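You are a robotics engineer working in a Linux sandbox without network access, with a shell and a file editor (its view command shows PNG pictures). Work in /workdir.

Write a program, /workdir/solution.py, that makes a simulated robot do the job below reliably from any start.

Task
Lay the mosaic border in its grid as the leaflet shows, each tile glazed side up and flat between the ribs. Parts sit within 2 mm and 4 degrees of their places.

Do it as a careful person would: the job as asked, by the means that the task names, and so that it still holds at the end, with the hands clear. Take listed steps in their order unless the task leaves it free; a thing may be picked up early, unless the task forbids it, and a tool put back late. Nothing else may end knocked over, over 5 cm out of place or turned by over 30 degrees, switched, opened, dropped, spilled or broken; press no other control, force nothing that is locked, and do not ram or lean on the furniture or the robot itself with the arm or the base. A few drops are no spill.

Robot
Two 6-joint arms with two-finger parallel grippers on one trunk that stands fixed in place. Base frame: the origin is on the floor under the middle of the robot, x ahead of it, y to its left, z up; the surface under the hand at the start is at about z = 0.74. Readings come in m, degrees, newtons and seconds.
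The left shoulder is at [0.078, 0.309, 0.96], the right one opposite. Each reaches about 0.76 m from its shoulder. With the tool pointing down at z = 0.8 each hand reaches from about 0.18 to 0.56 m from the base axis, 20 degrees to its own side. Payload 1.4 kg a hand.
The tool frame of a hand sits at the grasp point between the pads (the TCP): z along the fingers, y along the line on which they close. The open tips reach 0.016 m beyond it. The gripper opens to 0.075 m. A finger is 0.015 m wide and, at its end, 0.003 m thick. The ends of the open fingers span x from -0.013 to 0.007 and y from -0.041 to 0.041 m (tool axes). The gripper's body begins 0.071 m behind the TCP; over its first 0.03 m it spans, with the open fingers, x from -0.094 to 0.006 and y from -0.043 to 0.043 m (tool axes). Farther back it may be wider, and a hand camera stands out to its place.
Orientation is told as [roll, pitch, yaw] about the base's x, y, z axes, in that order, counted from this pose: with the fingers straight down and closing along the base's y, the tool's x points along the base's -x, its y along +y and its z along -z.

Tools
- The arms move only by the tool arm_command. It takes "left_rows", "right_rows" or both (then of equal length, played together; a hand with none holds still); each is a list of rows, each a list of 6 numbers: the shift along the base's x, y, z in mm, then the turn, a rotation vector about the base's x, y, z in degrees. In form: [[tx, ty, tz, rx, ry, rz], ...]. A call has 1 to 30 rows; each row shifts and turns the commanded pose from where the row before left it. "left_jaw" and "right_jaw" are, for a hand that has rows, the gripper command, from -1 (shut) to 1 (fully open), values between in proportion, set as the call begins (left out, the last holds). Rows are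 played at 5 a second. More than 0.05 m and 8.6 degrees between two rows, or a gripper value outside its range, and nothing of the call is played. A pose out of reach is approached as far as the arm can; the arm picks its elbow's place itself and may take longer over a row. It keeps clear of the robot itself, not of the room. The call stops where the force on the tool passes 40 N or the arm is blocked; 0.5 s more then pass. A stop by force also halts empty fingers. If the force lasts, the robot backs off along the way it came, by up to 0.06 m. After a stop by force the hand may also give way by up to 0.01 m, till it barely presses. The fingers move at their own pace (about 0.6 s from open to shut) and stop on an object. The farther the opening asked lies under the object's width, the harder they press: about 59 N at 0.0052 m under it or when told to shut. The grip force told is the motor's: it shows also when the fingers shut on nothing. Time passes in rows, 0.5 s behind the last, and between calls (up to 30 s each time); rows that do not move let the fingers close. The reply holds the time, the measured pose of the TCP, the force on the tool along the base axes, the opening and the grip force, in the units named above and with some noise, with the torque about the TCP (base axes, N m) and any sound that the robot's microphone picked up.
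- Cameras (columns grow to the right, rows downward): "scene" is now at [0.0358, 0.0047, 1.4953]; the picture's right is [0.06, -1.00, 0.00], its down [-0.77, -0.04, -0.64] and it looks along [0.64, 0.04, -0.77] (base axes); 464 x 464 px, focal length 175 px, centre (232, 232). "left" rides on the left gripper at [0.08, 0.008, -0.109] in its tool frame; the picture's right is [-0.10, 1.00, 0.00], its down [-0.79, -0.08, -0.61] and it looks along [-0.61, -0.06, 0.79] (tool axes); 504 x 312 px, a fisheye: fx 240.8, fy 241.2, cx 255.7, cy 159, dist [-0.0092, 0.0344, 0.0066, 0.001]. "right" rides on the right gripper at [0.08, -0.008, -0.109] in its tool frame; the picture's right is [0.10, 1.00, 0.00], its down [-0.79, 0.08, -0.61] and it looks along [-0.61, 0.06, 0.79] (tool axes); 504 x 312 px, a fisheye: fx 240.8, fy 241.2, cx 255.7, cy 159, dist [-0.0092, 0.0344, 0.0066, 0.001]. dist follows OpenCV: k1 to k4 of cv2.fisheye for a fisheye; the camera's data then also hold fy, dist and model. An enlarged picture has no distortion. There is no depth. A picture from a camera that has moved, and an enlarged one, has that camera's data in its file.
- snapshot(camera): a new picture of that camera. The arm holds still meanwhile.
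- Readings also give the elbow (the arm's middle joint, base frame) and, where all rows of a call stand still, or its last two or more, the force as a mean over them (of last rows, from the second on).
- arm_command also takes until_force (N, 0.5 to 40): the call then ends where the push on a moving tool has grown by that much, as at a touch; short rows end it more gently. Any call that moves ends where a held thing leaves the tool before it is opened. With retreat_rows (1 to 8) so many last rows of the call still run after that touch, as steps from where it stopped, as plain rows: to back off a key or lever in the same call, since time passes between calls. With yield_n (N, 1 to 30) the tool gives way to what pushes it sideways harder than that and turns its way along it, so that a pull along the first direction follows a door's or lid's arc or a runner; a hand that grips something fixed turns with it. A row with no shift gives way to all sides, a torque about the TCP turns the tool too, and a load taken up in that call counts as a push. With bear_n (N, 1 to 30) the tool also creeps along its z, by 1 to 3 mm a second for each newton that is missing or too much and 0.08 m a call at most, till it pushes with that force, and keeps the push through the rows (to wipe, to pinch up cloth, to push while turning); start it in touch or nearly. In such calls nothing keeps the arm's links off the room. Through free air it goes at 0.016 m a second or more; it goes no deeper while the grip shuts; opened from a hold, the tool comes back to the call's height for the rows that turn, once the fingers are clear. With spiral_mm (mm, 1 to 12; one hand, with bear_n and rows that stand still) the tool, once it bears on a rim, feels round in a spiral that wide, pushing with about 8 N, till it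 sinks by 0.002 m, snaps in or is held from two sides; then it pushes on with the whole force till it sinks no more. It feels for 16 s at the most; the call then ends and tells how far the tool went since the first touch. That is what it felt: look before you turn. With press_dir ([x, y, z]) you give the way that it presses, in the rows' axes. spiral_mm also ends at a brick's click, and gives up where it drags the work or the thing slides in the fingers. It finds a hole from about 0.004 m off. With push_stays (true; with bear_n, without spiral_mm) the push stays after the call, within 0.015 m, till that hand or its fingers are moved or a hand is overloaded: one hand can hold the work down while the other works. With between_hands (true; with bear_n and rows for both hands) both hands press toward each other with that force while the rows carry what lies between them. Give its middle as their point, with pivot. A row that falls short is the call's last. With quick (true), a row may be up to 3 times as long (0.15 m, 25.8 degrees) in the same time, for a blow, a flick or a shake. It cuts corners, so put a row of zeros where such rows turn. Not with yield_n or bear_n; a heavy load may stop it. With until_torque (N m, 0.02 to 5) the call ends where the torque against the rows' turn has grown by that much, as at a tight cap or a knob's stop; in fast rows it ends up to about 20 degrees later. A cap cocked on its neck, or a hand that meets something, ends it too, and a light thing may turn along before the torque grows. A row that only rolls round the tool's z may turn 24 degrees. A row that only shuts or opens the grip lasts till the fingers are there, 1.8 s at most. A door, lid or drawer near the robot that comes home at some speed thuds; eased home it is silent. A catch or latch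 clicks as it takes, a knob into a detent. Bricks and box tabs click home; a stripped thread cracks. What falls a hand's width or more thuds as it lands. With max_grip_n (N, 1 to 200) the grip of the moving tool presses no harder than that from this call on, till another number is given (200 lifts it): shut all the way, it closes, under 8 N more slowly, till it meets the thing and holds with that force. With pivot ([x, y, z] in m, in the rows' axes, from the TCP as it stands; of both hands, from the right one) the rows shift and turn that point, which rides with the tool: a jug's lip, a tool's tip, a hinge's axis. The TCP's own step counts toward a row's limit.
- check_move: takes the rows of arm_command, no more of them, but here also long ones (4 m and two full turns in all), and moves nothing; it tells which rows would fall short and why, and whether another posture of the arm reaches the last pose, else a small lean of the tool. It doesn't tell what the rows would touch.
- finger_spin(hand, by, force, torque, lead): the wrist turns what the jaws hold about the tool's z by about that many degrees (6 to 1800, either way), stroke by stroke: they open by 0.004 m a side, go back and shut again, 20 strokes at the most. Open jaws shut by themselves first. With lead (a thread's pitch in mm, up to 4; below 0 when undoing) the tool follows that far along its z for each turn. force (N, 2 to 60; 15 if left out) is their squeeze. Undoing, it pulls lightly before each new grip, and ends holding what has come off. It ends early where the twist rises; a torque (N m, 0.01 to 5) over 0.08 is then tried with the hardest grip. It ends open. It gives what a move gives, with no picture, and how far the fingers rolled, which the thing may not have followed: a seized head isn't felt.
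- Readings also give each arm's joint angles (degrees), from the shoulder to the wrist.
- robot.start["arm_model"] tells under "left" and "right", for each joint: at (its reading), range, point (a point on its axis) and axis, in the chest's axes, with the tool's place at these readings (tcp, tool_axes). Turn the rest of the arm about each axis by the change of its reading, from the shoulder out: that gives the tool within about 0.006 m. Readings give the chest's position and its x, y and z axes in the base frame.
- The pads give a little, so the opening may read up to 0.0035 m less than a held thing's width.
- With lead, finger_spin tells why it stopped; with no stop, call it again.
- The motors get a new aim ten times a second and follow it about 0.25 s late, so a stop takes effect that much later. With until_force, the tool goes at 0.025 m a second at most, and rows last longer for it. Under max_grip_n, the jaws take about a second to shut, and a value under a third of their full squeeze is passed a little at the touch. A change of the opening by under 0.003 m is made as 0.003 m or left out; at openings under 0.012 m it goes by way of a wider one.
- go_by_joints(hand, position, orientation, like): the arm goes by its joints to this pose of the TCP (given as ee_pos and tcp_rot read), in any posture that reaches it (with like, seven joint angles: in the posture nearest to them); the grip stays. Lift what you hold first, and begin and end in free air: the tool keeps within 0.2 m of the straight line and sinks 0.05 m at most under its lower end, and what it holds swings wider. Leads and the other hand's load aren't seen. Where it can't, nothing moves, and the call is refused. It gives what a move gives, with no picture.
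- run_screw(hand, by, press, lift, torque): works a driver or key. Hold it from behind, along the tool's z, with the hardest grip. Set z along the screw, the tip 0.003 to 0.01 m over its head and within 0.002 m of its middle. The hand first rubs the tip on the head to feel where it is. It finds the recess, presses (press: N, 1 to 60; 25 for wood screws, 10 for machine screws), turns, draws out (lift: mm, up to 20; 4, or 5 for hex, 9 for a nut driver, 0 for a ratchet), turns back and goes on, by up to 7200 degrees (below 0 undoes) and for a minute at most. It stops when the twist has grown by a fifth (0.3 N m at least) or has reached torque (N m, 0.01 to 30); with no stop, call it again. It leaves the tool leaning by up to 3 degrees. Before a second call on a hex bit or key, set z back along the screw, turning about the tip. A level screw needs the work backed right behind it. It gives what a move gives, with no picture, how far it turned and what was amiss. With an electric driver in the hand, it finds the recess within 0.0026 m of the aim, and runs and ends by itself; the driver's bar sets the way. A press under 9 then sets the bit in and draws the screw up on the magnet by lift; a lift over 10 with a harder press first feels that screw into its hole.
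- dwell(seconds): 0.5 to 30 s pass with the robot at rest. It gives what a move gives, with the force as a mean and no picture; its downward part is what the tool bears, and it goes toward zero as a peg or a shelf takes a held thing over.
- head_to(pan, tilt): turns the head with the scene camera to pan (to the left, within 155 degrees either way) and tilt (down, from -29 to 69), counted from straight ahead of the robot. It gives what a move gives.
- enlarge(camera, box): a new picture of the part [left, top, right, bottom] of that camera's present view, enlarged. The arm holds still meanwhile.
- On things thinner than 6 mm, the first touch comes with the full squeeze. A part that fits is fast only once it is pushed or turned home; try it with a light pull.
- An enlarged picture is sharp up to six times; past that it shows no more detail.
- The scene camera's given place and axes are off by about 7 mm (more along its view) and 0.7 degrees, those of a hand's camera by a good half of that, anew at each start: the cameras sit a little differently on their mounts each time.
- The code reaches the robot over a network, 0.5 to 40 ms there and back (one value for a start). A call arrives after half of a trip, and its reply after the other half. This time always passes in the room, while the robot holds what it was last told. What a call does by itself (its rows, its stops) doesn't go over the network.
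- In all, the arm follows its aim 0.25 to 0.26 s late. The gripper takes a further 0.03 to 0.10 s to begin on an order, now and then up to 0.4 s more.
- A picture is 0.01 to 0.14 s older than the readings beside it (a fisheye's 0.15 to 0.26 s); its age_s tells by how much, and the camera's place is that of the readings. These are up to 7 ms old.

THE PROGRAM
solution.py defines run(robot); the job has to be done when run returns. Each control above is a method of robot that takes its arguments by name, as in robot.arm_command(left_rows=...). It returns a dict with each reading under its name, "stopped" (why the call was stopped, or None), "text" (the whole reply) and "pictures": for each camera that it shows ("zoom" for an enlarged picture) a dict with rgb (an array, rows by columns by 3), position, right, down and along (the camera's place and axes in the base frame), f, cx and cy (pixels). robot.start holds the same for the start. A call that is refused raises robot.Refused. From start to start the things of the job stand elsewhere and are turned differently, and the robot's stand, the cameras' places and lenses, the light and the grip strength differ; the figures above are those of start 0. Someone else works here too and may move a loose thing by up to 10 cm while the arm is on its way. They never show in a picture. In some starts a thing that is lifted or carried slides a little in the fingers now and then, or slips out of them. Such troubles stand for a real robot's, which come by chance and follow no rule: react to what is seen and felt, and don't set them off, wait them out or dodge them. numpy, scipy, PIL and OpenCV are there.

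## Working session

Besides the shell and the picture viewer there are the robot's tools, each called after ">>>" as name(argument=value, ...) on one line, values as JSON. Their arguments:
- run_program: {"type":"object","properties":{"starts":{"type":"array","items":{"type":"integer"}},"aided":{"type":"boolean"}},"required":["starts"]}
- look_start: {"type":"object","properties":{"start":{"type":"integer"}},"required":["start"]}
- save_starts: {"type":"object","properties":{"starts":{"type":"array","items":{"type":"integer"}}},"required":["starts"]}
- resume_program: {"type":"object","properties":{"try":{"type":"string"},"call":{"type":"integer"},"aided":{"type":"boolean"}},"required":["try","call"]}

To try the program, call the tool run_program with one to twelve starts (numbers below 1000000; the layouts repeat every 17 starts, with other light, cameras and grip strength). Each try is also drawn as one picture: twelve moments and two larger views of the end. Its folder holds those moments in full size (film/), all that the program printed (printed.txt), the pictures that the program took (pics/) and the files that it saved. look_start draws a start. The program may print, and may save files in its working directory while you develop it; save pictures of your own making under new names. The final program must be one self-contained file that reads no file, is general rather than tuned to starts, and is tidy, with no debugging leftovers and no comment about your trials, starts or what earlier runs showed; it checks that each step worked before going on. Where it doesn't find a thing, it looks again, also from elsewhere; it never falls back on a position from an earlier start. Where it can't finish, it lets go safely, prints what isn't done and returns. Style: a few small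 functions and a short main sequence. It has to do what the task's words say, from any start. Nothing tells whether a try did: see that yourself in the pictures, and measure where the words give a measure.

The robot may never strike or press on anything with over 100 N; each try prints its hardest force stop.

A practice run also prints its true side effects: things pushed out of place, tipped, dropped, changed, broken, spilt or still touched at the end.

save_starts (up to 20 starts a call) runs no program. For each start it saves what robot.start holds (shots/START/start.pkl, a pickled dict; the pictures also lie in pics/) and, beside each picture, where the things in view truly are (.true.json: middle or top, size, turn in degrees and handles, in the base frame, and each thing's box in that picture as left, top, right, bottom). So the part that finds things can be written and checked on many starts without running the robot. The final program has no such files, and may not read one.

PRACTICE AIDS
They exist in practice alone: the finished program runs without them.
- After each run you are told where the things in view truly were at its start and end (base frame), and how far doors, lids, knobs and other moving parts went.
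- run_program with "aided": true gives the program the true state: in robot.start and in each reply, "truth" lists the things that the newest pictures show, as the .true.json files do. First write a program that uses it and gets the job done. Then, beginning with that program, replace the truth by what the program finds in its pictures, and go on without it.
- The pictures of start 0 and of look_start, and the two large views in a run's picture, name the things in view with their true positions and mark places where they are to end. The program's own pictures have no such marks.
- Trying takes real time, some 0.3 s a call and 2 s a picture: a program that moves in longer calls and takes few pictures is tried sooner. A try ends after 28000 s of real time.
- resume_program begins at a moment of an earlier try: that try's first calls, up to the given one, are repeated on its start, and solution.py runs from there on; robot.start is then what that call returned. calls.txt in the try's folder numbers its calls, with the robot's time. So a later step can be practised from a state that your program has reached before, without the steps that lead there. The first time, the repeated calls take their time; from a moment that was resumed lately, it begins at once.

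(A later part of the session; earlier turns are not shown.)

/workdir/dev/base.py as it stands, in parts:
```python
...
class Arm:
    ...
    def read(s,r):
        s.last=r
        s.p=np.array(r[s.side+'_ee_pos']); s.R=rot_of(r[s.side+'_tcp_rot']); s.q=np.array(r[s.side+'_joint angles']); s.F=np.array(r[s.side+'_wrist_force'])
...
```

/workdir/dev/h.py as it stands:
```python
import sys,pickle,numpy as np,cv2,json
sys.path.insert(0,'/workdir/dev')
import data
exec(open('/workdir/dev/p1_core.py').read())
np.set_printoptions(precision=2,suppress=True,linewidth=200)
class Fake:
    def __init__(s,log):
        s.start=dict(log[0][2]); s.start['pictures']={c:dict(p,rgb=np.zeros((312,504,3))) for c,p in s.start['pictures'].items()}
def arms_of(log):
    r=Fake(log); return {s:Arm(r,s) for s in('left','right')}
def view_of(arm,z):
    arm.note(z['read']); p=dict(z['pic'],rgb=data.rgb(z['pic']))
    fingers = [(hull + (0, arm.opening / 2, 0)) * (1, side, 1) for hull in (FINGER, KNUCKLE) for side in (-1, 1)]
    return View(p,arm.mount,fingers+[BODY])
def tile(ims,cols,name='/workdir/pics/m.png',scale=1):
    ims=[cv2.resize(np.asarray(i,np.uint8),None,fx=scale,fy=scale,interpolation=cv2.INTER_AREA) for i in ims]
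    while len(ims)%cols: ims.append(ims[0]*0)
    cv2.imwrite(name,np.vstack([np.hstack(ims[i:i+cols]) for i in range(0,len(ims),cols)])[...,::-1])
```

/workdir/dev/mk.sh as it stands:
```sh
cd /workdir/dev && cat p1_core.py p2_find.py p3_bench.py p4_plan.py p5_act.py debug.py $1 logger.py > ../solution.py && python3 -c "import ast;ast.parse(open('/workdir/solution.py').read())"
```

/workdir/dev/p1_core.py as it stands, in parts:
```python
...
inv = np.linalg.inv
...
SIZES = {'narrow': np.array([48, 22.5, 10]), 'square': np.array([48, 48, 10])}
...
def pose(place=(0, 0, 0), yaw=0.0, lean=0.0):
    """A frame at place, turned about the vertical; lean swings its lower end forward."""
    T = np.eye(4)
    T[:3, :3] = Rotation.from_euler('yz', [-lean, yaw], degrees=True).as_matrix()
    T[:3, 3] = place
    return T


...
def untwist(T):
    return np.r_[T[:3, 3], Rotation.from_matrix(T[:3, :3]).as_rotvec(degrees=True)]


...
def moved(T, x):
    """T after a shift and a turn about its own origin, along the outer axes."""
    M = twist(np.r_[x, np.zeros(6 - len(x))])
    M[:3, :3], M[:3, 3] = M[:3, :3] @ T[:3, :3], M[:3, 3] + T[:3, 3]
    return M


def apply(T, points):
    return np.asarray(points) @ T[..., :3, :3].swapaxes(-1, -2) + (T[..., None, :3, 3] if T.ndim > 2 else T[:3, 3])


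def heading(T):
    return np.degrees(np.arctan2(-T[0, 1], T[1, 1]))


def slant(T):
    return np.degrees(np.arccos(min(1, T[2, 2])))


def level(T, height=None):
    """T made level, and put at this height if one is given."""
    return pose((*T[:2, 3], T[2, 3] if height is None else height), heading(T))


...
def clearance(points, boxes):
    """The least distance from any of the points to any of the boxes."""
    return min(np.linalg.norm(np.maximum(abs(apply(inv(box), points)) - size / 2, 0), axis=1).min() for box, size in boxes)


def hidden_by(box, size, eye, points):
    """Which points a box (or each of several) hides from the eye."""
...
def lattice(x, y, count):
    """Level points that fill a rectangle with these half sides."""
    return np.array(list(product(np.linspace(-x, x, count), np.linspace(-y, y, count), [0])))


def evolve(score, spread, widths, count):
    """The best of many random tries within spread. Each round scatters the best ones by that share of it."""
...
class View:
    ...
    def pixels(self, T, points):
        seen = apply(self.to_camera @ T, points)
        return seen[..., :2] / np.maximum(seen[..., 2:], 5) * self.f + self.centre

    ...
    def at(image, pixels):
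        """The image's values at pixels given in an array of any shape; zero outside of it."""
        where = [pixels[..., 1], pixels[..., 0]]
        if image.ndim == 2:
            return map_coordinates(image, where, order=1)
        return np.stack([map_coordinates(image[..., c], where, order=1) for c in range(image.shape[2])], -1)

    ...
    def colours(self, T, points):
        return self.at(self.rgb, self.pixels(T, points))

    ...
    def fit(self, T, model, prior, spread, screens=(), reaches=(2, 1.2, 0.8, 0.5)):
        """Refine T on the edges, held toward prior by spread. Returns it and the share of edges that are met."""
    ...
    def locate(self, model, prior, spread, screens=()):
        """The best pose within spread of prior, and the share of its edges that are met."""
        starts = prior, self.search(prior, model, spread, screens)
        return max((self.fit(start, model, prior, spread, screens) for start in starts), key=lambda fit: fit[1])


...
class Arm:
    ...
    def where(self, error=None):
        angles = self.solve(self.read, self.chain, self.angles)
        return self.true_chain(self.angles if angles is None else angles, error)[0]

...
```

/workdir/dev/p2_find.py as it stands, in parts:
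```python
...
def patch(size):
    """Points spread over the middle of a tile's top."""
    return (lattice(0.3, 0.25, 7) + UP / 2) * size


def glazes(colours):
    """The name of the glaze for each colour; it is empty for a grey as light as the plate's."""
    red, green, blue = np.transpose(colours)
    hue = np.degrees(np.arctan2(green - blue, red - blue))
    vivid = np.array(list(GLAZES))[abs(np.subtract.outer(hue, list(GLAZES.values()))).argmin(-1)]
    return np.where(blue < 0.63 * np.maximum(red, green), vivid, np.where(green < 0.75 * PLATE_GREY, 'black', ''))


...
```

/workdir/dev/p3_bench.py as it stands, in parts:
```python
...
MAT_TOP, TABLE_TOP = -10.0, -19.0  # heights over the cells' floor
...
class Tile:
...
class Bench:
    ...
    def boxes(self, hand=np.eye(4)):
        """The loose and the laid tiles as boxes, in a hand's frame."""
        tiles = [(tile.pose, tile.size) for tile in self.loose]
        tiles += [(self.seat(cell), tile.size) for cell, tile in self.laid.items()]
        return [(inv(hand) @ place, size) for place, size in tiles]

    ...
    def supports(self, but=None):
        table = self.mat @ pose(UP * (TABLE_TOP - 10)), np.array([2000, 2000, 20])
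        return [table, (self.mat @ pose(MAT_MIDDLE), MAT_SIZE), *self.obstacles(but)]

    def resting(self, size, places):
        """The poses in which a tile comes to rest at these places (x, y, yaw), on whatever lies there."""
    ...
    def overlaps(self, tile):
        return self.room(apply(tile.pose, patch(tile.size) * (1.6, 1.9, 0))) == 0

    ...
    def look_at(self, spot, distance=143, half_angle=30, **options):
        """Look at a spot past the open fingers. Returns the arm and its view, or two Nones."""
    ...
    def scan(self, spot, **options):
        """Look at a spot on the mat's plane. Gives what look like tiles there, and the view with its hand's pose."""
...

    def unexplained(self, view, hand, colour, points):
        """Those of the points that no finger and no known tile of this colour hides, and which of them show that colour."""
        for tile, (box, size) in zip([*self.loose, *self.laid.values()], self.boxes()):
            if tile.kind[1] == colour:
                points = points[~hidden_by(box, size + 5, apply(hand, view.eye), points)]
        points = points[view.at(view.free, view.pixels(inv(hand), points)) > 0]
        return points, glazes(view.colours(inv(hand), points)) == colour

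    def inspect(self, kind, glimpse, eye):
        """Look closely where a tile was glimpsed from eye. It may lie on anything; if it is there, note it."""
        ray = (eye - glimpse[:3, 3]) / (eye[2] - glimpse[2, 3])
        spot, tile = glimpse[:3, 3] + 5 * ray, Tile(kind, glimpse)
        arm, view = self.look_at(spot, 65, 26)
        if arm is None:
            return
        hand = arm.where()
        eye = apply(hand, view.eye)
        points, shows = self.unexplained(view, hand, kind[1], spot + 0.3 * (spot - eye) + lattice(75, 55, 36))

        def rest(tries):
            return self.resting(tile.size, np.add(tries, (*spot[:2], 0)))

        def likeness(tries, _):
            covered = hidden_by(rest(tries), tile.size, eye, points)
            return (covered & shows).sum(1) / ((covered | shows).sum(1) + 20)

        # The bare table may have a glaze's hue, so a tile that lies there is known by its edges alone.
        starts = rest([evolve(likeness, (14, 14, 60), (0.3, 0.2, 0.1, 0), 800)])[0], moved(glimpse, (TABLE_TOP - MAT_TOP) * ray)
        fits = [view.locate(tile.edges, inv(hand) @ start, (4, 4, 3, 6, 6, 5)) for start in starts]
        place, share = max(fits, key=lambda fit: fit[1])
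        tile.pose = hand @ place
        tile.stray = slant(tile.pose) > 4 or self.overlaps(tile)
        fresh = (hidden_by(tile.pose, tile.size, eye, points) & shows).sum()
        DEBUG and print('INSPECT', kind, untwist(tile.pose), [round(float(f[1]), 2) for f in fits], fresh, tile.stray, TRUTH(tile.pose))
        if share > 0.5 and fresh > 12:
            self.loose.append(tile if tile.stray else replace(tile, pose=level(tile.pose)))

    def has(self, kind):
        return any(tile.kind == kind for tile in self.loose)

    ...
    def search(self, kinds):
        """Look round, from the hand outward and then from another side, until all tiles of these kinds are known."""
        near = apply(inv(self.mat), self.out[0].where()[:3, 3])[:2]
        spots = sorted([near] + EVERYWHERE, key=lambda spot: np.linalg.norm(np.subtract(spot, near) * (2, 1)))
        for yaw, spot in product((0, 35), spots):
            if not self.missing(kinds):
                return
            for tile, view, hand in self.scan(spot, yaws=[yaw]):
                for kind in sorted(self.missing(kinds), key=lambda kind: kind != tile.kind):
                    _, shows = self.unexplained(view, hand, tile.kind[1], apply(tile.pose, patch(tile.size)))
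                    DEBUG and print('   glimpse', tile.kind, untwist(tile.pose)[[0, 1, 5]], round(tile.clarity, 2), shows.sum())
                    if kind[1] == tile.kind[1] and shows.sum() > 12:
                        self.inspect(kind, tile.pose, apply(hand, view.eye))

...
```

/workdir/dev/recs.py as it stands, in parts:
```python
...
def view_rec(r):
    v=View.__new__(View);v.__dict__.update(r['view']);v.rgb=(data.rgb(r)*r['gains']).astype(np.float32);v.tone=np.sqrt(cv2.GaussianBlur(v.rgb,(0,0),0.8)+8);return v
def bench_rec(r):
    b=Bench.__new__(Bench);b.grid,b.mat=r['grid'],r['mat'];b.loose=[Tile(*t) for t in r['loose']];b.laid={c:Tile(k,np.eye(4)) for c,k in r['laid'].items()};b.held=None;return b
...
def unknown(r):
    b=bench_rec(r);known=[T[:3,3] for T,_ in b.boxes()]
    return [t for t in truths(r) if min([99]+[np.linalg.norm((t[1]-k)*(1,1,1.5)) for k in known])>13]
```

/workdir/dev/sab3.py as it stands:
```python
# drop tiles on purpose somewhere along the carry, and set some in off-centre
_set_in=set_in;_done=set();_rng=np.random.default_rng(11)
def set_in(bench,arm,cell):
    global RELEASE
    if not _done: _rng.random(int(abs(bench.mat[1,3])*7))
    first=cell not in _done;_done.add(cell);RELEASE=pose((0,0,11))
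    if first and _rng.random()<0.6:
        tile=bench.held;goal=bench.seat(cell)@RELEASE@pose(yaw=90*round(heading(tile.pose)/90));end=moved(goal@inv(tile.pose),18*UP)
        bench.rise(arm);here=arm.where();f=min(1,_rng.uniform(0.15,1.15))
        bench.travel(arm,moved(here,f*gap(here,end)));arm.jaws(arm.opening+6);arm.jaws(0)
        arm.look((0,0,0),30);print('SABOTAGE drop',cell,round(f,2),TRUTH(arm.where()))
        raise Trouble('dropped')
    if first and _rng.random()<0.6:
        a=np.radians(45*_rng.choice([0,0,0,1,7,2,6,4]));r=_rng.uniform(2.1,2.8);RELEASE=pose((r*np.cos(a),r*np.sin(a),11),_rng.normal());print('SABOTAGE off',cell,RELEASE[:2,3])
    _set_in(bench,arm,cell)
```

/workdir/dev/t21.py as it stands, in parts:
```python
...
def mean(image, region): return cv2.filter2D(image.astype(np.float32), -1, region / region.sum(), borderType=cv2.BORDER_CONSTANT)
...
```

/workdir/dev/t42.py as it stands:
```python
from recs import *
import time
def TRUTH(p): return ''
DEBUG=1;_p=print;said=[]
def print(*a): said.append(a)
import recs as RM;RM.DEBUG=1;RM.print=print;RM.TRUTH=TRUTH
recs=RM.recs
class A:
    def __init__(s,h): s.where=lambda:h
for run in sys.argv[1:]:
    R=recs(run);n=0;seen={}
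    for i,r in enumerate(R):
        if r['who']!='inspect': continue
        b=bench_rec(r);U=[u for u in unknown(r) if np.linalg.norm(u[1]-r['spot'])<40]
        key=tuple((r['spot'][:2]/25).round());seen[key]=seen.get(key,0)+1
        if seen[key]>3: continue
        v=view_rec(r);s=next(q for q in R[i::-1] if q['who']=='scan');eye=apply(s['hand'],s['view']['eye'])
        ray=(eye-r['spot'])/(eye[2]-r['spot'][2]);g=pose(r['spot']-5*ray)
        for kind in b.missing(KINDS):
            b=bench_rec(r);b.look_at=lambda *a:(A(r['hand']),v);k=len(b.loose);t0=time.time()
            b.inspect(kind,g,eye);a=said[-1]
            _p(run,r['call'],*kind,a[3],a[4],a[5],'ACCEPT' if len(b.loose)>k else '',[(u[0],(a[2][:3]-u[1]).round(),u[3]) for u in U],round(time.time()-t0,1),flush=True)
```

```bash
cd /workdir/dev; cat > t43.py <<'E'
from recs import *
import recs as RM
recs=RM.recs;_p=print;said=[]
RM.DEBUG=1;RM.print=lambda *a:said.append(a);RM.TRUTH=lambda p:''
class A:
    def __init__(s,h): s.where=lambda:h
for run in sys.argv[1:]:
    R=recs(run);seen={};n=m=0
    for i,r in enumerate(R):
        if r['who']!='scan' or r['by']!='search': continue
        key=(*r['spot'][:2].round(),round(heading(r['hand'])/30));seen[key]=seen.get(key,0)+1
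        if seen[key]>1: continue
        v=view_rec(r);b=bench_rec(r);b.look_at=lambda *a,**k:(A(r['hand']),v);n+=1
        for t,_,hand in list(b.scan(apply(inv(b.mat),r['spot'])[:2])):
            _,shows=b.unexplained(v,hand,t.kind[1],apply(t.pose,patch(t.size)))
            if shows.sum()<=12: continue
            m+=1;U=[u for u in unknown(r) if np.linalg.norm(u[1]-t.pose[:3,3])<45]
            for shape in SIZES:
                k=len(b.loose);b.inspect((shape,t.kind[1]),t.pose,apply(hand,v.eye));a=said[-1]
                if len(b.loose)>k: b.loose.pop();_p(run,r['call'],shape,t.kind,round(t.clarity,2),apply(inv(b.grid),a[2][:3]).round(),a[3],a[4],[(u[0],(a[2][:3]-u[1]).round(),u[3]) for u in U],flush=True)
    _p(run,'views',n,'inspections',m)
E
export OMP_NUM_THREADS=1; timeout 570 python3 t43.py 022_start4 021_start5 019_start3 > /tmp/a.txt & timeout 570 python3 t43.py 022_start7 019_start10 018_start16 > /tmp/b.txt; wait; cat /tmp/a.txt /tmp/b.txt | sed 's/array//'
```

```text
022_start4 63 square ('square', 'yellow') 1.16 [ 18. 121.  10.] [0.62, 0.29] 344 [('square', ([ 1., -0.,  1.]), 8)]
022_start4 183 square ('square', 'green') 0.61 [22. 51.  9.] [0.81, 0.52] 311 [('square', ([-1., -1.,  2.]), 6)]
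022_start4 183 narrow ('square', 'black') 0.29 [131. 114. -11.] [0.52, 0.55] 47 []
022_start4 183 square ('square', 'black') 0.29 [113.  97.   6.] [0.57, 0.55] 95 []
022_start4 269 narrow ('square', 'red') 0.6 [ 37. -40. -15.] [0.38, 0.51] 135 [('square', ([ 13., -18., -24.]), 0)]
022_start4 269 square ('square', 'red') 0.6 [ 21. -24.  12.] [0.73, 0.63] 361 [('square', ([-1., -2.,  3.]), 0)]
022_start4 435 narrow ('narrow', 'yellow') 0.35 [ 18. -57.  15.] [0.64, 0.07] 55 [('narrow', ([-43., -20.,   7.]), 36)]
022_start4 435 square ('narrow', 'yellow') 0.35 [ 17. -70.  15.] [0.6, 0.16] 55 [('narrow', ([-45., -33.,   7.]), 36)]
022_start4 449 narrow ('narrow', 'red') 0.28 [ 114. -112.    3.] [0.6, 0.1] 25 []
022_start4 449 square ('narrow', 'red') 0.28 [ 114. -100.    2.] [0.78, 0.33] 25 []
022_start4 509 square ('narrow', 'yellow') 0.37 [  29. -231.    4.] [0.61, 0.08] 81 []
022_start4 511 narrow ('narrow', 'red') 0.5 [ -33. -232.    3.] [0.56, 0.1] 31 []
022_start4 536 narrow ('narrow', 'yellow') 0.38 [ 56. -36.  12.] [0.51, 0.25] 56 [('narrow', ([-4., -1.,  4.]), 36)]
022_start4 543 narrow ('narrow', 'green') 0.37 [ 60. -20.   8.] [0.68, 0.33] 81 [('narrow', ([ 1., 15.,  0.]), 36)]
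022_start4 543 narrow ('narrow', 'black') 0.29 [117.   1.   5.] [0.78, 0.56] 50 []
022_start4 637 narrow ('narrow', 'green') 0.36 [ 67. -35.   6.] [0.55, 0.07] 45 [('narrow', ([ 1., -2., -0.]), 30)]
022_start4 933 narrow ('narrow', 'green') 0.35 [ 68. -33.   8.] [0.5, 0.24] 106 [('narrow', ([ 0., -1.,  2.]), 29)]
022_start4 views 91 inspections 27
021_start5 73 narrow ('square', 'yellow') 1.2 [-32. 220. -13.] [0.46, 0.57] 137 [('square', ([ 2., 13., -8.]), 0)]
021_start5 73 square ('square', 'yellow') 1.2 [-37. 206.  -5.] [0.72, 0.55] 300 [('square', ([-4.,  0., -0.]), 0)]
021_start5 147 square ('square', 'green') 0.5 [ 18. 110.  17.] [0.67, 0.45] 354 [('square', ([-4.,  0.,  2.]), 0)]
021_start5 147 square ('narrow', 'green') 0.27 [ 17. 110.  18.] [0.7, 0.03] 354 [('square', ([-4.,  0.,  3.]), 0)]
021_start5 265 narrow ('square', 'red') 0.9 [107. -73. -14.] [0.56, 0.64] 142 [('square', ([ 6., 14., -9.]), 0)]
021_start5 265 square ('square', 'red') 0.9 [101. -88.  -5.] [0.95, 0.59] 306 [('square', ([-0.,  0., -0.]), 0)]
021_start5 337 narrow ('narrow', 'yellow') 0.93 [  7. -63.   9.] [0.54, 0.34] 165 [('narrow', ([ 1., -1.,  0.]), 0)]
021_start5 406 narrow ('square', 'black') 0.62 [  10. -103.    9.] [0.62, 0.28] 157 [('square', ([-15.,  -0.,   2.]), 5)]
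021_start5 406 square ('square', 'black') 0.62 [  22. -103.   10.] [0.77, 0.57] 323 [('square', ([-2., -2.,  3.]), 5)]
021_start5 421 narrow ('square', 'black') 0.58 [  11. -103.    7.] [0.56, 0.45] 159 [('square', ([-13.,   1.,   2.]), 0)]
021_start5 421 square ('square', 'black') 0.58 [  23. -103.    9.] [0.87, 0.41] 317 [('square', ([-2., -1.,  4.]), 0)]
021_start5 512 narrow ('narrow', 'green') 0.31 [-97. -37.  -7.] [0.76, 0.43] 131 [('narrow', ([-2.,  0.,  2.]), 12)]
021_start5 597 narrow ('square', 'green') 0.49 [-18. 130.  12.] [0.53, 0.38] 176 [('square', ([10., -1.,  3.]), 0)]
021_start5 597 square ('square', 'green') 0.49 [-30. 130.  11.] [0.84, 0.39] 334 [('square', ([-2., -0.,  2.]), 0)]
021_start5 views 9 inspections 9
019_start3 views 0 inspections 0
022_start7 94 narrow ('narrow', 'red') 1.01 [ -7. 180.  -4.] [0.71, 0.51] 138 [('narrow', ([-2.,  1.,  1.]), 0)]
022_start7 200 narrow ('narrow', 'brown') 0.51 [ 34. 177.   3.] [0.75, 0.42] 128 [('narrow', ([-2.,  1.,  3.]), 31)]
022_start7 275 narrow ('narrow', 'red') 0.65 [ 91.  77. -15.] [0.42, 0.58] 128 [('square', ([ 25.,   2., -21.]), 30)]
022_start7 275 square ('narrow', 'red') 0.65 [67. 74.  7.] [0.87, 0.63] 189 [('square', ([1., 1., 1.]), 30)]
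022_start7 277 narrow ('narrow', 'red') 0.62 [ 90.  77. -15.] [0.29, 0.55] 132 [('square', ([ 24.,   2., -21.]), 30)]
022_start7 277 square ('narrow', 'red') 0.62 [68. 75.  6.] [0.86, 0.64] 188 [('square', ([2., 2., 0.]), 30)]
022_start7 279 square ('narrow', 'red') 0.57 [68. 75.  7.] [0.88, 0.67] 204 [('square', ([2., 3., 1.]), 30)]
022_start7 281 square ('narrow', 'red') 0.56 [67. 72.  8.] [0.82, 0.62] 193 [('square', ([ 1., -1.,  2.]), 30)]
022_start7 284 square ('narrow', 'red') 0.29 [68. 72.  6.] [0.59, 0.18] 181 [('square', ([ 2., -0., -0.]), 30)]
022_start7 291 square ('narrow', 'red') 0.36 [66. 75.  6.] [0.65, 0.15] 188 [('square', ([-0.,  3.,  0.]), 30)]
022_start7 296 narrow ('narrow', 'red') 0.78 [75. 84. -5.] [0.53, 0.49] 148 [('square', ([ 10.,  10., -11.]), 30)]
022_start7 301 square ('narrow', 'red') 0.61 [63. 76.  8.] [0.58, 0.24] 203 [('square', ([-3.,  4.,  2.]), 30)]
022_start7 301 square ('narrow', 'red') 0.31 [64. 75.  7.] [0.65, 0.14] 161 [('square', ([-2.,  3.,  1.]), 30)]
022_start7 305 square ('narrow', 'red') 0.5 [67. 73.  7.] [0.78, 0.53] 156 [('square', ([1., 0., 1.]), 30)]
022_start7 381 square ('narrow', 'red') 0.4 [67. 75.  7.] [0.61, 0.6] 215 [('square', ([2., 2., 1.]), 30)]
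022_start7 385 square ('narrow', 'red') 0.39 [66. 77.  9.] [0.61, 0.15] 216 [('square', ([0., 4., 3.]), 30)]
022_start7 385 square ('narrow', 'red') 0.32 [68. 74.  5.] [0.57, 0.09] 181 [('square', ([ 2.,  1., -1.]), 30)]
022_start7 387 square ('narrow', 'red') 0.28 [66. 76.  8.] [0.72, 0.33] 174 [('square', ([1., 3., 2.]), 30)]
022_start7 396 square ('narrow', 'red') 0.55 [67. 72.  7.] [0.67, 0.1] 246 [('square', ([ 1., -1.,  1.]), 30)]
022_start7 396 square ('narrow', 'red') 0.34 [67. 73.  6.] [0.73, 0.17] 209 [('square', ([1., 0., 0.]), 30)]
022_start7 401 square ('narrow', 'red') 0.48 [68. 75.  6.] [0.67, 0.46] 243 [('square', ([ 2.,  2., -0.]), 30)]
022_start7 401 square ('narrow', 'red') 0.31 [67. 75.  7.] [0.62, 0.11] 216 [('square', ([2., 3., 1.]), 30)]
022_start7 409 square ('narrow', 'red') 0.66 [65. 76.  7.] [0.67, 0.58] 259 [('square', ([-1.,  3.,  1.]), 30)]
022_start7 409 square ('narrow', 'red') 0.4 [66. 75.  6.] [0.75, 0.17] 197 [('square', ([-0.,  2., -0.]), 30)]
022_start7 457 narrow ('narrow', 'red') 0.99 [ 76.  58. -10.] [0.48, 0.54] 77 [('square', ([  9., -16., -16.]), 30)]
022_start7 568 narrow ('narrow', 'yellow') 1.38 [ -33. -256.   -6.] [0.99, 0.43] 139 [('narrow', ([-0., -0., -1.]), 0)]
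022_start7 682 narrow ('narrow', 'red') 0.78 [74. 84. -4.] [0.53, 0.48] 150 [('square', ([  9.,  11., -10.]), 30)]
022_start7 682 square ('narrow', 'red') 0.78 [64. 74.  8.] [0.57, 0.46] 168 [('square', ([-2.,  2.,  2.]), 30)]
022_start7 726 narrow ('narrow', 'black') 0.27 [ 50.  12. -14.] [0.14, 0.54] 48 []
022_start7 726 square ('narrow', 'black') 0.27 [ 50.  23. -14.] [0.08, 0.64] 80 []
022_start7 730 narrow ('narrow', 'red') 0.39 [67. 60.  6.] [0.51, 0.13] 183 [('square', ([ -0., -13.,   0.]), 30)]
022_start7 730 square ('narrow', 'red') 0.39 [67. 71.  6.] [0.66, 0.12] 207 [('square', ([ 1., -2.,  0.]), 30)]
022_start7 732 square ('narrow', 'red') 0.56 [69. 74.  6.] [0.61, 0.28] 168 [('square', ([ 3.,  1., -0.]), 30)]
022_start7 812 narrow ('narrow', 'yellow') 0.83 [-124.  -40.  -13.] [0.09, 0.9] 16 []
022_start7 948 narrow ('narrow', 'red') 0.65 [ 92.  77. -15.] [0.42, 0.64] 131 [('square', ([ 26.,   1., -21.]), 30)]
022_start7 948 square ('narrow', 'red') 0.65 [69. 76.  7.] [0.88, 0.74] 199 [('square', ([3., 2., 1.]), 30)]
022_start7 1044 square ('narrow', 'red') 0.42 [71. 79.  6.] [0.62, 0.37] 152 [('square', ([7., 4., 0.]), 31)]
022_start7 1154 square ('narrow', 'red') 0.65 [71. 74.  8.] [0.77, 0.64] 203 [('square', ([ 6., -1.,  2.]), 31)]
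022_start7 1185 square ('narrow', 'red') 0.41 [68. 79.  8.] [0.54, 0.4] 136 [('square', ([4., 4., 2.]), 31)]
022_start7 1332 square ('narrow', 'red') 0.51 [71. 74.  8.] [0.83, 0.71] 200 [('square', ([ 7., -1.,  2.]), 31)]
022_start7 1416 narrow ('narrow', 'yellow') 0.9 [-121.  -42.  -13.] [0.14, 0.97] 30 []
022_start7 1416 square ('narrow', 'yellow') 0.9 [-121.  -30.  -15.] [0.07, 0.53] 102 []
022_start7 1559 narrow ('narrow', 'brown') 0.4 [ 6. -1. 12.] [0.6, 0.46] 59 []
022_start7 1559 square ('narrow', 'brown') 0.4 [ 27.  -6. -14.] [0.48, 0.62] 59 []
022_start7 1611 narrow ('narrow', 'red') 0.42 [43. 61. 16.] [0.54, 0.49] 114 [('square', ([-22., -11.,  10.]), 31)]
022_start7 1611 square ('narrow', 'red') 0.42 [49. 60. 10.] [0.54, 0.47] 120 [('square', ([-16., -13.,   4.]), 31)]
022_start7 1611 narrow ('narrow', 'brown') 0.4 [ 6. -3. 12.] [0.6, 0.51] 64 []
022_start7 1611 square ('narrow', 'brown') 0.4 [ 30.  12. -13.] [0.42, 0.54] 65 []
022_start7 views 114 inspections 59
019_start10 60 narrow ('square', 'yellow') 1.43 [ -3. 211.  -5.] [0.56, 0.54] 157 [('square', ([11.,  2.,  0.]), 0)]
019_start10 60 square ('square', 'yellow') 1.43 [-16. 211.  -5.] [0.87, 0.54] 297 [('square', ([-1.,  2.,  0.]), 0)]
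019_start10 440 narrow ('square', 'green') 0.67 [-17. 128.  12.] [0.51, 0.26] 168 [('square', ([10., -0.,  7.]), 0)]
019_start10 440 square ('square', 'green') 0.67 [-28. 128.  11.] [0.83, 0.48] 315 [('square', ([-2., -0.,  6.]), 0)]
019_start10 571 narrow ('narrow', 'red') 0.54 [-31.  39.  13.] [0.87, 0.55] 164 [('narrow', ([-5.,  1.,  8.]), 0)]
019_start10 571 square ('narrow', 'red') 0.54 [-14.  52. -12.] [0.44, 0.6] 166 [('narrow', ([ 12.,  14., -17.]), 0)]
019_start10 571 narrow ('narrow', 'black') 0.28 [-54.  40. -13.] [0.27, 0.52] 123 [('narrow', ([-29.,   2., -18.]), 0)]
019_start10 views 3 inspections 4
018_start16 68 narrow ('square', 'yellow') 1.57 [-54. 224.  -5.] [0.66, 0.3] 157 [('square', ([-13.,   3.,  -0.]), 0)]
018_start16 68 square ('square', 'yellow') 1.57 [-43. 224.  -5.] [0.8, 0.69] 293 [('square', ([-2.,  2., -0.]), 0)]
018_start16 215 narrow ('square', 'red') 0.64 [ 136. -102.   -4.] [0.53, 0.51] 185 [('square', ([13., -1.,  1.]), 0)]
018_start16 215 square ('square', 'red') 0.64 [ 124. -103.   -5.] [0.85, 0.66] 318 [('square', ([ 1., -2.,  0.]), 0)]
018_start16 648 narrow ('square', 'yellow') 1.12 [ 128. -209.  -13.] [0.45, 0.51] 146 [('square', ([ 4., 10., -8.]), 0)]
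018_start16 648 square ('square', 'yellow') 1.12 [ 124. -223.   -6.] [0.91, 0.71] 310 [('square', ([ 0., -3., -1.]), 0)]
018_start16 views 4 inspections 5
```

```bash
cd /workdir/dev; python3 - <<'E'
def sub(f,a,b):
    s=open(f).read();assert s.count(a)==1,(f,a,s.count(a));open(f,'w').write(s.replace(a,b))
f='p3_bench.py'
s=open(f).read()
a=s.index("    def unexplained(");b=s.index("    def has(")
s=s[:a]+'''    def unexplained(self, view, hand, colour, points):
        """Which of the points neither a finger nor a known tile of this colour hides, and which of those show that colour."""
        shown = view.at(view.free, view.pixels(inv(hand), points)) > 0
        for tile, (box, size) in zip([*self.loose, *self.laid.values()], self.boxes()):
            if tile.kind[1] == colour:
                shown &= ~hidden_by(box, size + 9, apply(hand, view.eye), points)
        return shown, shown & (glazes(view.colours(inv(hand), points)) == colour)

    def inspect(self, kind, glimpse, eye):
        """Look closely where a tile was glimpsed from eye. It may lie on anything; if it is there, note it."""
        ray = (eye - glimpse[:3, 3]) / (eye[2] - glimpse[2, 3])
        spot, tile = glimpse[:3, 3] + 5 * ray, Tile(kind, glimpse)
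        arm, view = self.look_at(spot, 65, 26)
        if arm is None:
            return
        hand = arm.where()
        eye = apply(hand, view.eye)
        points = spot + 0.3 * (spot - eye) + lattice(75, 55, 36)
        shown, glazed = self.unexplained(view, hand, kind[1], points)

        def likeness(tries, _):
            covered = hidden_by(self.resting(tile.size, tries + (*spot[:2], 0)), tile.size, eye, points) & shown
            return (covered & glazed).sum(1) / ((covered | glazed).sum(1) + 20)

        starts = [self.resting(tile.size, [evolve(likeness, (14, 14, 60), (0.3, 0.2, 0.1, 0), 800) + (*spot[:2], 0)])[0]]
        on_table = moved(glimpse, (TABLE_TOP - MAT_TOP) * ray)  # there the hue may tell nothing
        if clearance([on_table[:3, 3]], self.supports()) > 1:
            starts.append(on_table)
        fits = [view.locate(tile.edges, inv(hand) @ start, (4, 4, 3, 6, 6, 5)) for start in starts]
        place, share = max(fits, key=lambda fit: fit[1])
        tile.pose = hand @ place
        tile.stray = slant(tile.pose) > 4 or self.overlaps(tile)
        covered = hidden_by(tile.pose, tile.size, eye, points)
        DEBUG and print('INSPECT', kind, untwist(tile.pose), [round(float(f[1]), 2) for f in fits], round((covered & glazed).sum() / max(1, covered.sum()), 2), tile.stray, TRUTH(tile.pose))
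        if share > 0.5 and (covered & glazed).sum() > 0.25 * covered.sum():
            self.loose.append(tile if tile.stray else replace(tile, pose=level(tile.pose)))

'''+s[b:]
open(f,'w').write(s)
sub(f,"_, shows = self.unexplained","_, glazed = self.unexplained")
sub(f,"round(tile.clarity, 2), shows.sum())","round(tile.clarity, 2), glazed.mean())")
sub(f,"and shows.sum() > 12:","and glazed.mean() > 0.25:")
E
export OMP_NUM_THREADS=1; (python3 t42.py 022_start4 021_start5 ; python3 t43.py 022_start4 021_start5) > /tmp/a.txt & timeout 570 python3 t43.py 022_start7 019_start10 018_start16 > /tmp/b.txt; wait; cat /tmp/a.txt /tmp/b.txt | sed 's/array//' | grep -v "'square', (\[ *-\?[0-3]\.,  *-\?[0-4]\.,  *-\?[0-4]\.\]" | grep -v "start.* [0-9]* narrow ('square'.*square'"
```

```text
022_start4 424 narrow green [0.84] 0.35 True ACCEPT [('narrow', ([ 1., -1.,  1.]), 36)] 1.0
022_start4 438 narrow green [0.78] 0.39 True ACCEPT [('narrow', ([ 1., -1.,  1.]), 36)] 1.0
022_start4 526 narrow green [0.84] 0.37 True ACCEPT [('narrow', ([ 0., -3.,  1.]), 36)] 1.0
022_start4 546 narrow green [0.78] 0.34 True ACCEPT [('narrow', ([ 1., -2.,  0.]), 36)] 1.0
022_start4 608 narrow green [0.0] 0.0 True  [] 1.1
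022_start4 751 narrow green [0.33] 0.78 True  [('narrow', ([-6., 14.,  5.]), 30)] 1.0
022_start4 755 narrow green [0.83] 0.77 True ACCEPT [('narrow', ([ 1., -0.,  2.]), 30)] 1.0
022_start4 767 narrow green [0.03] 0.0 True  [] 1.1
022_start4 915 narrow green [0.74] 0.8 True ACCEPT [('narrow', ([-0., -1.,  1.]), 29)] 1.0
022_start4 939 narrow green [0.05] 0.0 True  [] 1.0
022_start4 1080 narrow green [0.05] 0.0 True  [] 1.1
022_start4 1136 narrow green [0.83] 0.67 True ACCEPT [('narrow', ([-1., -2.,  3.]), 28)] 1.0
022_start4 1212 narrow green [0.06] 0.0 True  [] 1.0
022_start4 1234 narrow green [0.02] 0.0 True  [] 0.9
022_start4 1298 narrow green [0.04] 0.0 True  [] 1.1
021_start5 339 narrow yellow [0.63] 0.97 True ACCEPT [('narrow', ([-1., -1.,  3.]), 0)] 0.9
021_start5 514 narrow green [0.66, 0.37] 0.92 True ACCEPT [('narrow', ([-2.,  2.,  1.]), 12)] 1.1
022_start4 183 narrow ('square', 'black') 0.29 [104.  98.   4.] [0.52] 0.32 []
022_start4 183 square ('square', 'black') 0.29 [113.  97.   6.] [0.57] 0.26 []
022_start4 543 narrow ('narrow', 'green') 0.37 [ 60. -20.   8.] [0.7] 0.43 [('narrow', ([ 1., 15.,  0.]), 36)]
022_start4 637 narrow ('narrow', 'green') 0.36 [ 67. -35.   6.] [0.55] 0.35 [('narrow', ([ 1., -2., -0.]), 30)]
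022_start4 933 narrow ('narrow', 'green') 0.35 [ 68. -33.   8.] [0.5] 0.76 [('narrow', ([ 0., -1.,  2.]), 29)]
022_start4 views 91 inspections 21
021_start5 73 square ('square', 'yellow') 1.2 [-37. 206.  -5.] [0.72] 0.97 [('square', ([-4.,  0., -0.]), 0)]
021_start5 147 square ('square', 'green') 0.5 [ 18. 110.  17.] [0.67] 0.88 [('square', ([-4.,  0.,  2.]), 0)]
021_start5 147 square ('narrow', 'green') 0.27 [ 17. 110.  18.] [0.7] 0.88 [('square', ([-4.,  0.,  3.]), 0)]
021_start5 337 narrow ('narrow', 'yellow') 0.93 [  7. -63.   9.] [0.54] 0.99 [('narrow', ([ 1., -1.,  0.]), 0)]
021_start5 512 narrow ('narrow', 'green') 0.31 [-97. -37.  -7.] [0.76, 0.43] 0.87 [('narrow', ([-2.,  0.,  2.]), 12)]
021_start5 views 9 inspections 9
022_start7 94 narrow ('narrow', 'red') 1.01 [ -7. 180.  -4.] [0.71] 0.97 [('narrow', ([-2.,  1.,  1.]), 0)]
022_start7 200 narrow ('narrow', 'brown') 0.51 [ 34. 177.   3.] [0.75] 0.8 [('narrow', ([-2.,  1.,  3.]), 31)]
022_start7 279 narrow ('narrow', 'red') 0.57 [81. 77. -5.] [0.54] 0.96 [('square', ([ 15.,   3., -11.]), 30)]
022_start7 288 square ('narrow', 'red') 0.44 [60. 75. 11.] [0.51] 0.7 [('square', ([-6.,  3.,  5.]), 30)]
022_start7 296 narrow ('narrow', 'red') 0.78 [75. 81. -5.] [0.54] 0.64 [('square', ([ 10.,   8., -11.]), 30)]
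022_start7 568 narrow ('narrow', 'yellow') 1.38 [ -33. -256.   -6.] [0.99] 1.0 [('narrow', ([-0., -0., -1.]), 0)]
022_start7 682 narrow ('narrow', 'red') 0.78 [75. 83. -5.] [0.53] 0.66 [('square', ([ 10.,   9., -11.]), 30)]
022_start7 1044 square ('narrow', 'red') 0.42 [72. 79.  6.] [0.59] 0.79 [('square', ([7., 4., 0.]), 31)]
022_start7 1154 square ('narrow', 'red') 0.65 [71. 74.  8.] [0.77] 0.87 [('square', ([ 6., -1.,  2.]), 31)]
022_start7 1185 square ('narrow', 'red') 0.41 [68. 78.  9.] [0.6] 0.77 [('square', ([4., 4., 3.]), 31)]
022_start7 1332 square ('narrow', 'red') 0.51 [71. 74.  8.] [0.84] 0.89 [('square', ([ 7., -1.,  2.]), 31)]
022_start7 views 114 inspections 53
019_start10 440 square ('square', 'green') 0.67 [-28. 128.  11.] [0.83] 0.89 [('square', ([-2., -0.,  6.]), 0)]
019_start10 571 narrow ('narrow', 'red') 0.54 [-31.  39.  13.] [0.87] 0.94 [('narrow', ([-5.,  1.,  8.]), 0)]
019_start10 views 3 inspections 4
018_start16 views 4 inspections 5
```

```bash
cd /workdir; bash dev/mk.sh sab3.py
```

```text
(no output)
```

>>> run_program(starts=[7,4], aided=true)

```text
start 7: the program ran to its end; ended at 1452 s after 919 calls; force stops 0; side effects: none; picture: runs/023_start7/film.png
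truly, at the start (base frame, m): mosaic grid middle [0.459, -0.015, 0.756], turned -92.0 degrees; square mosaic tile middle [0.495, -0.239, 0.754], turned -91.0 degrees; narrow mosaic tile middle [0.432, 0.29, 0.754], turned -94.0 degrees; square mosaic tile middle [0.576, -0.324, 0.754], turned -93.0 degrees; narrow mosaic tile middle [0.513, 0.205, 0.754], turned -88.0 degrees; square mosaic tile middle [0.582, -0.1, 0.754], turned -122.0 degrees; narrow mosaic tile middle [0.408, -0.318, 0.754], turned -89.0 degrees; square mosaic tile middle [0.492, -0.321, 0.754], turned -93.0 degrees; narrow mosaic tile middle [0.596, 0.202, 0.754], turned -92.0 degrees; square mosaic tile middle [0.516, 0.287, 0.754], turned -91.0 degrees; square mosaic tile middle [0.59, 0.08, 0.754], turned -96.0 degrees; narrow mosaic tile middle [0.412, -0.236, 0.754], turned -92.0 degrees; square mosaic tile middle [0.429, 0.208, 0.754], turned -94.0 degrees; narrow mosaic tile middle [0.586, -0.02, 0.754], turned -89.0 degrees; square mosaic tile middle [0.612, 0.266, 0.754], turned -177.0 degrees; square mosaic tile middle [0.579, -0.242, 0.754], turned -91.0 degrees
truly, at the end (base frame, m): mosaic grid middle [0.459, -0.015, 0.756], turned -92.0 degrees; square mosaic tile middle [0.437, -0.014, 0.764], turned -92.0 degrees; narrow mosaic tile middle [0.491, 0.073, 0.764], turned -92.0 degrees; square mosaic tile middle [0.442, 0.113, 0.764], turned -92.0 degrees; narrow mosaic tile middle [0.488, -0.004, 0.764], turned -92.0 degrees; square mosaic tile middle [0.434, -0.091, 0.764], turned 178.0 degrees; narrow mosaic tile middle [0.485, -0.08, 0.764], turned -92.0 degrees; square mosaic tile middle [0.483, -0.118, 0.764], turned 178.0 degrees; narrow mosaic tile middle [0.482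, -0.156, 0.764], turned -92.0 degrees; square mosaic tile middle [0.49, 0.035, 0.764], turned 178.0 degrees; square mosaic tile middle [0.439, 0.062, 0.764], turned -92.0 degrees; narrow mosaic tile middle [0.439, 0.024, 0.764], turned -92.0 degrees; square mosaic tile middle [0.493, 0.111, 0.764], turned -92.0 degrees; narrow mosaic tile middle [0.436, -0.052, 0.764], turned -92.0 degrees; square mosaic tile middle [0.487, -0.042, 0.764], turned 178.0 degrees; square mosaic tile middle [0.432, -0.141, 0.764], turned -92.0 degrees
LEAFLET True
TILES 15 Counter()
The border is laid.

start 4: the program ran to its end; ended at 1661 s after 1034 calls; force stops 0; side effects: none; picture: runs/023_start4/film.png
truly, at the start (base frame, m): mosaic grid middle [0.464, 0.124, 0.756], turned -92.0 degrees; square mosaic tile middle [0.501, -0.099, 0.754], turned -91.0 degrees; narrow mosaic tile middle [0.435, 0.429, 0.754], turned -94.0 degrees; square mosaic tile middle [0.582, -0.184, 0.754], turned -92.0 degrees; narrow mosaic tile middle [0.516, 0.345, 0.754], turned -88.0 degrees; square mosaic tile middle [0.587, 0.02, 0.754], turned -89.0 degrees; narrow mosaic tile middle [0.414, -0.178, 0.754], turned -89.0 degrees; square mosaic tile middle [0.498, -0.181, 0.754], turned -93.0 degrees; narrow mosaic tile middle [0.61, 0.351, 0.754], turned 121.0 degrees; square mosaic tile middle [0.519, 0.427, 0.754], turned -91.0 degrees; square mosaic tile middle [0.594, 0.22, 0.754], turned -95.0 degrees; narrow mosaic tile middle [0.43, -0.094, 0.754], turned -44.0 degrees; square mosaic tile middle [0.432, 0.347, 0.754], turned -94.0 degrees; narrow mosaic tile middle [0.591, 0.12, 0.754], turned -89.0 degrees; square mosaic tile middle [0.603, 0.424, 0.754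], turned -95.0 degrees; square mosaic tile middle [0.585, -0.102, 0.754], turned -90.0 degrees
truly, at the end (base frame, m): mosaic grid middle [0.464, 0.124, 0.756], turned -92.0 degrees; square mosaic tile middle [0.442, 0.125, 0.764], turned -92.0 degrees; narrow mosaic tile middle [0.496, 0.212, 0.764], turned -92.0 degrees; square mosaic tile middle [0.446, 0.252, 0.764], turned -92.0 degrees; narrow mosaic tile middle [0.493, 0.136, 0.764], turned -92.0 degrees; square mosaic tile middle [0.439, 0.049, 0.764], turned -92.0 degrees; narrow mosaic tile middle [0.491, 0.059, 0.764], turned -92.0 degrees; square mosaic tile middle [0.489, 0.022, 0.764], turned -92.0 degrees; narrow mosaic tile middle [0.488, -0.017, 0.764], turned 88.0 degrees; square mosaic tile middle [0.494, 0.174, 0.764], turned 178.0 degrees; square mosaic tile middle [0.444, 0.202, 0.764], turned -92.0 degrees; narrow mosaic tile middle [0.443, 0.164, 0.764], turned 88.0 degrees; square mosaic tile middle [0.497, 0.251, 0.764], turned -92.0 degrees; narrow mosaic tile middle [0.44, 0.087, 0.764], turned -93.0 degrees; square mosaic tile middle [0.492, 0.098, 0.764], turned -2.0 degrees; square mosaic tile middle [0.437, -0.002, 0.764], turned -92.0 degrees
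LEAFLET True
TILES 15 Counter()
The border is laid.
```

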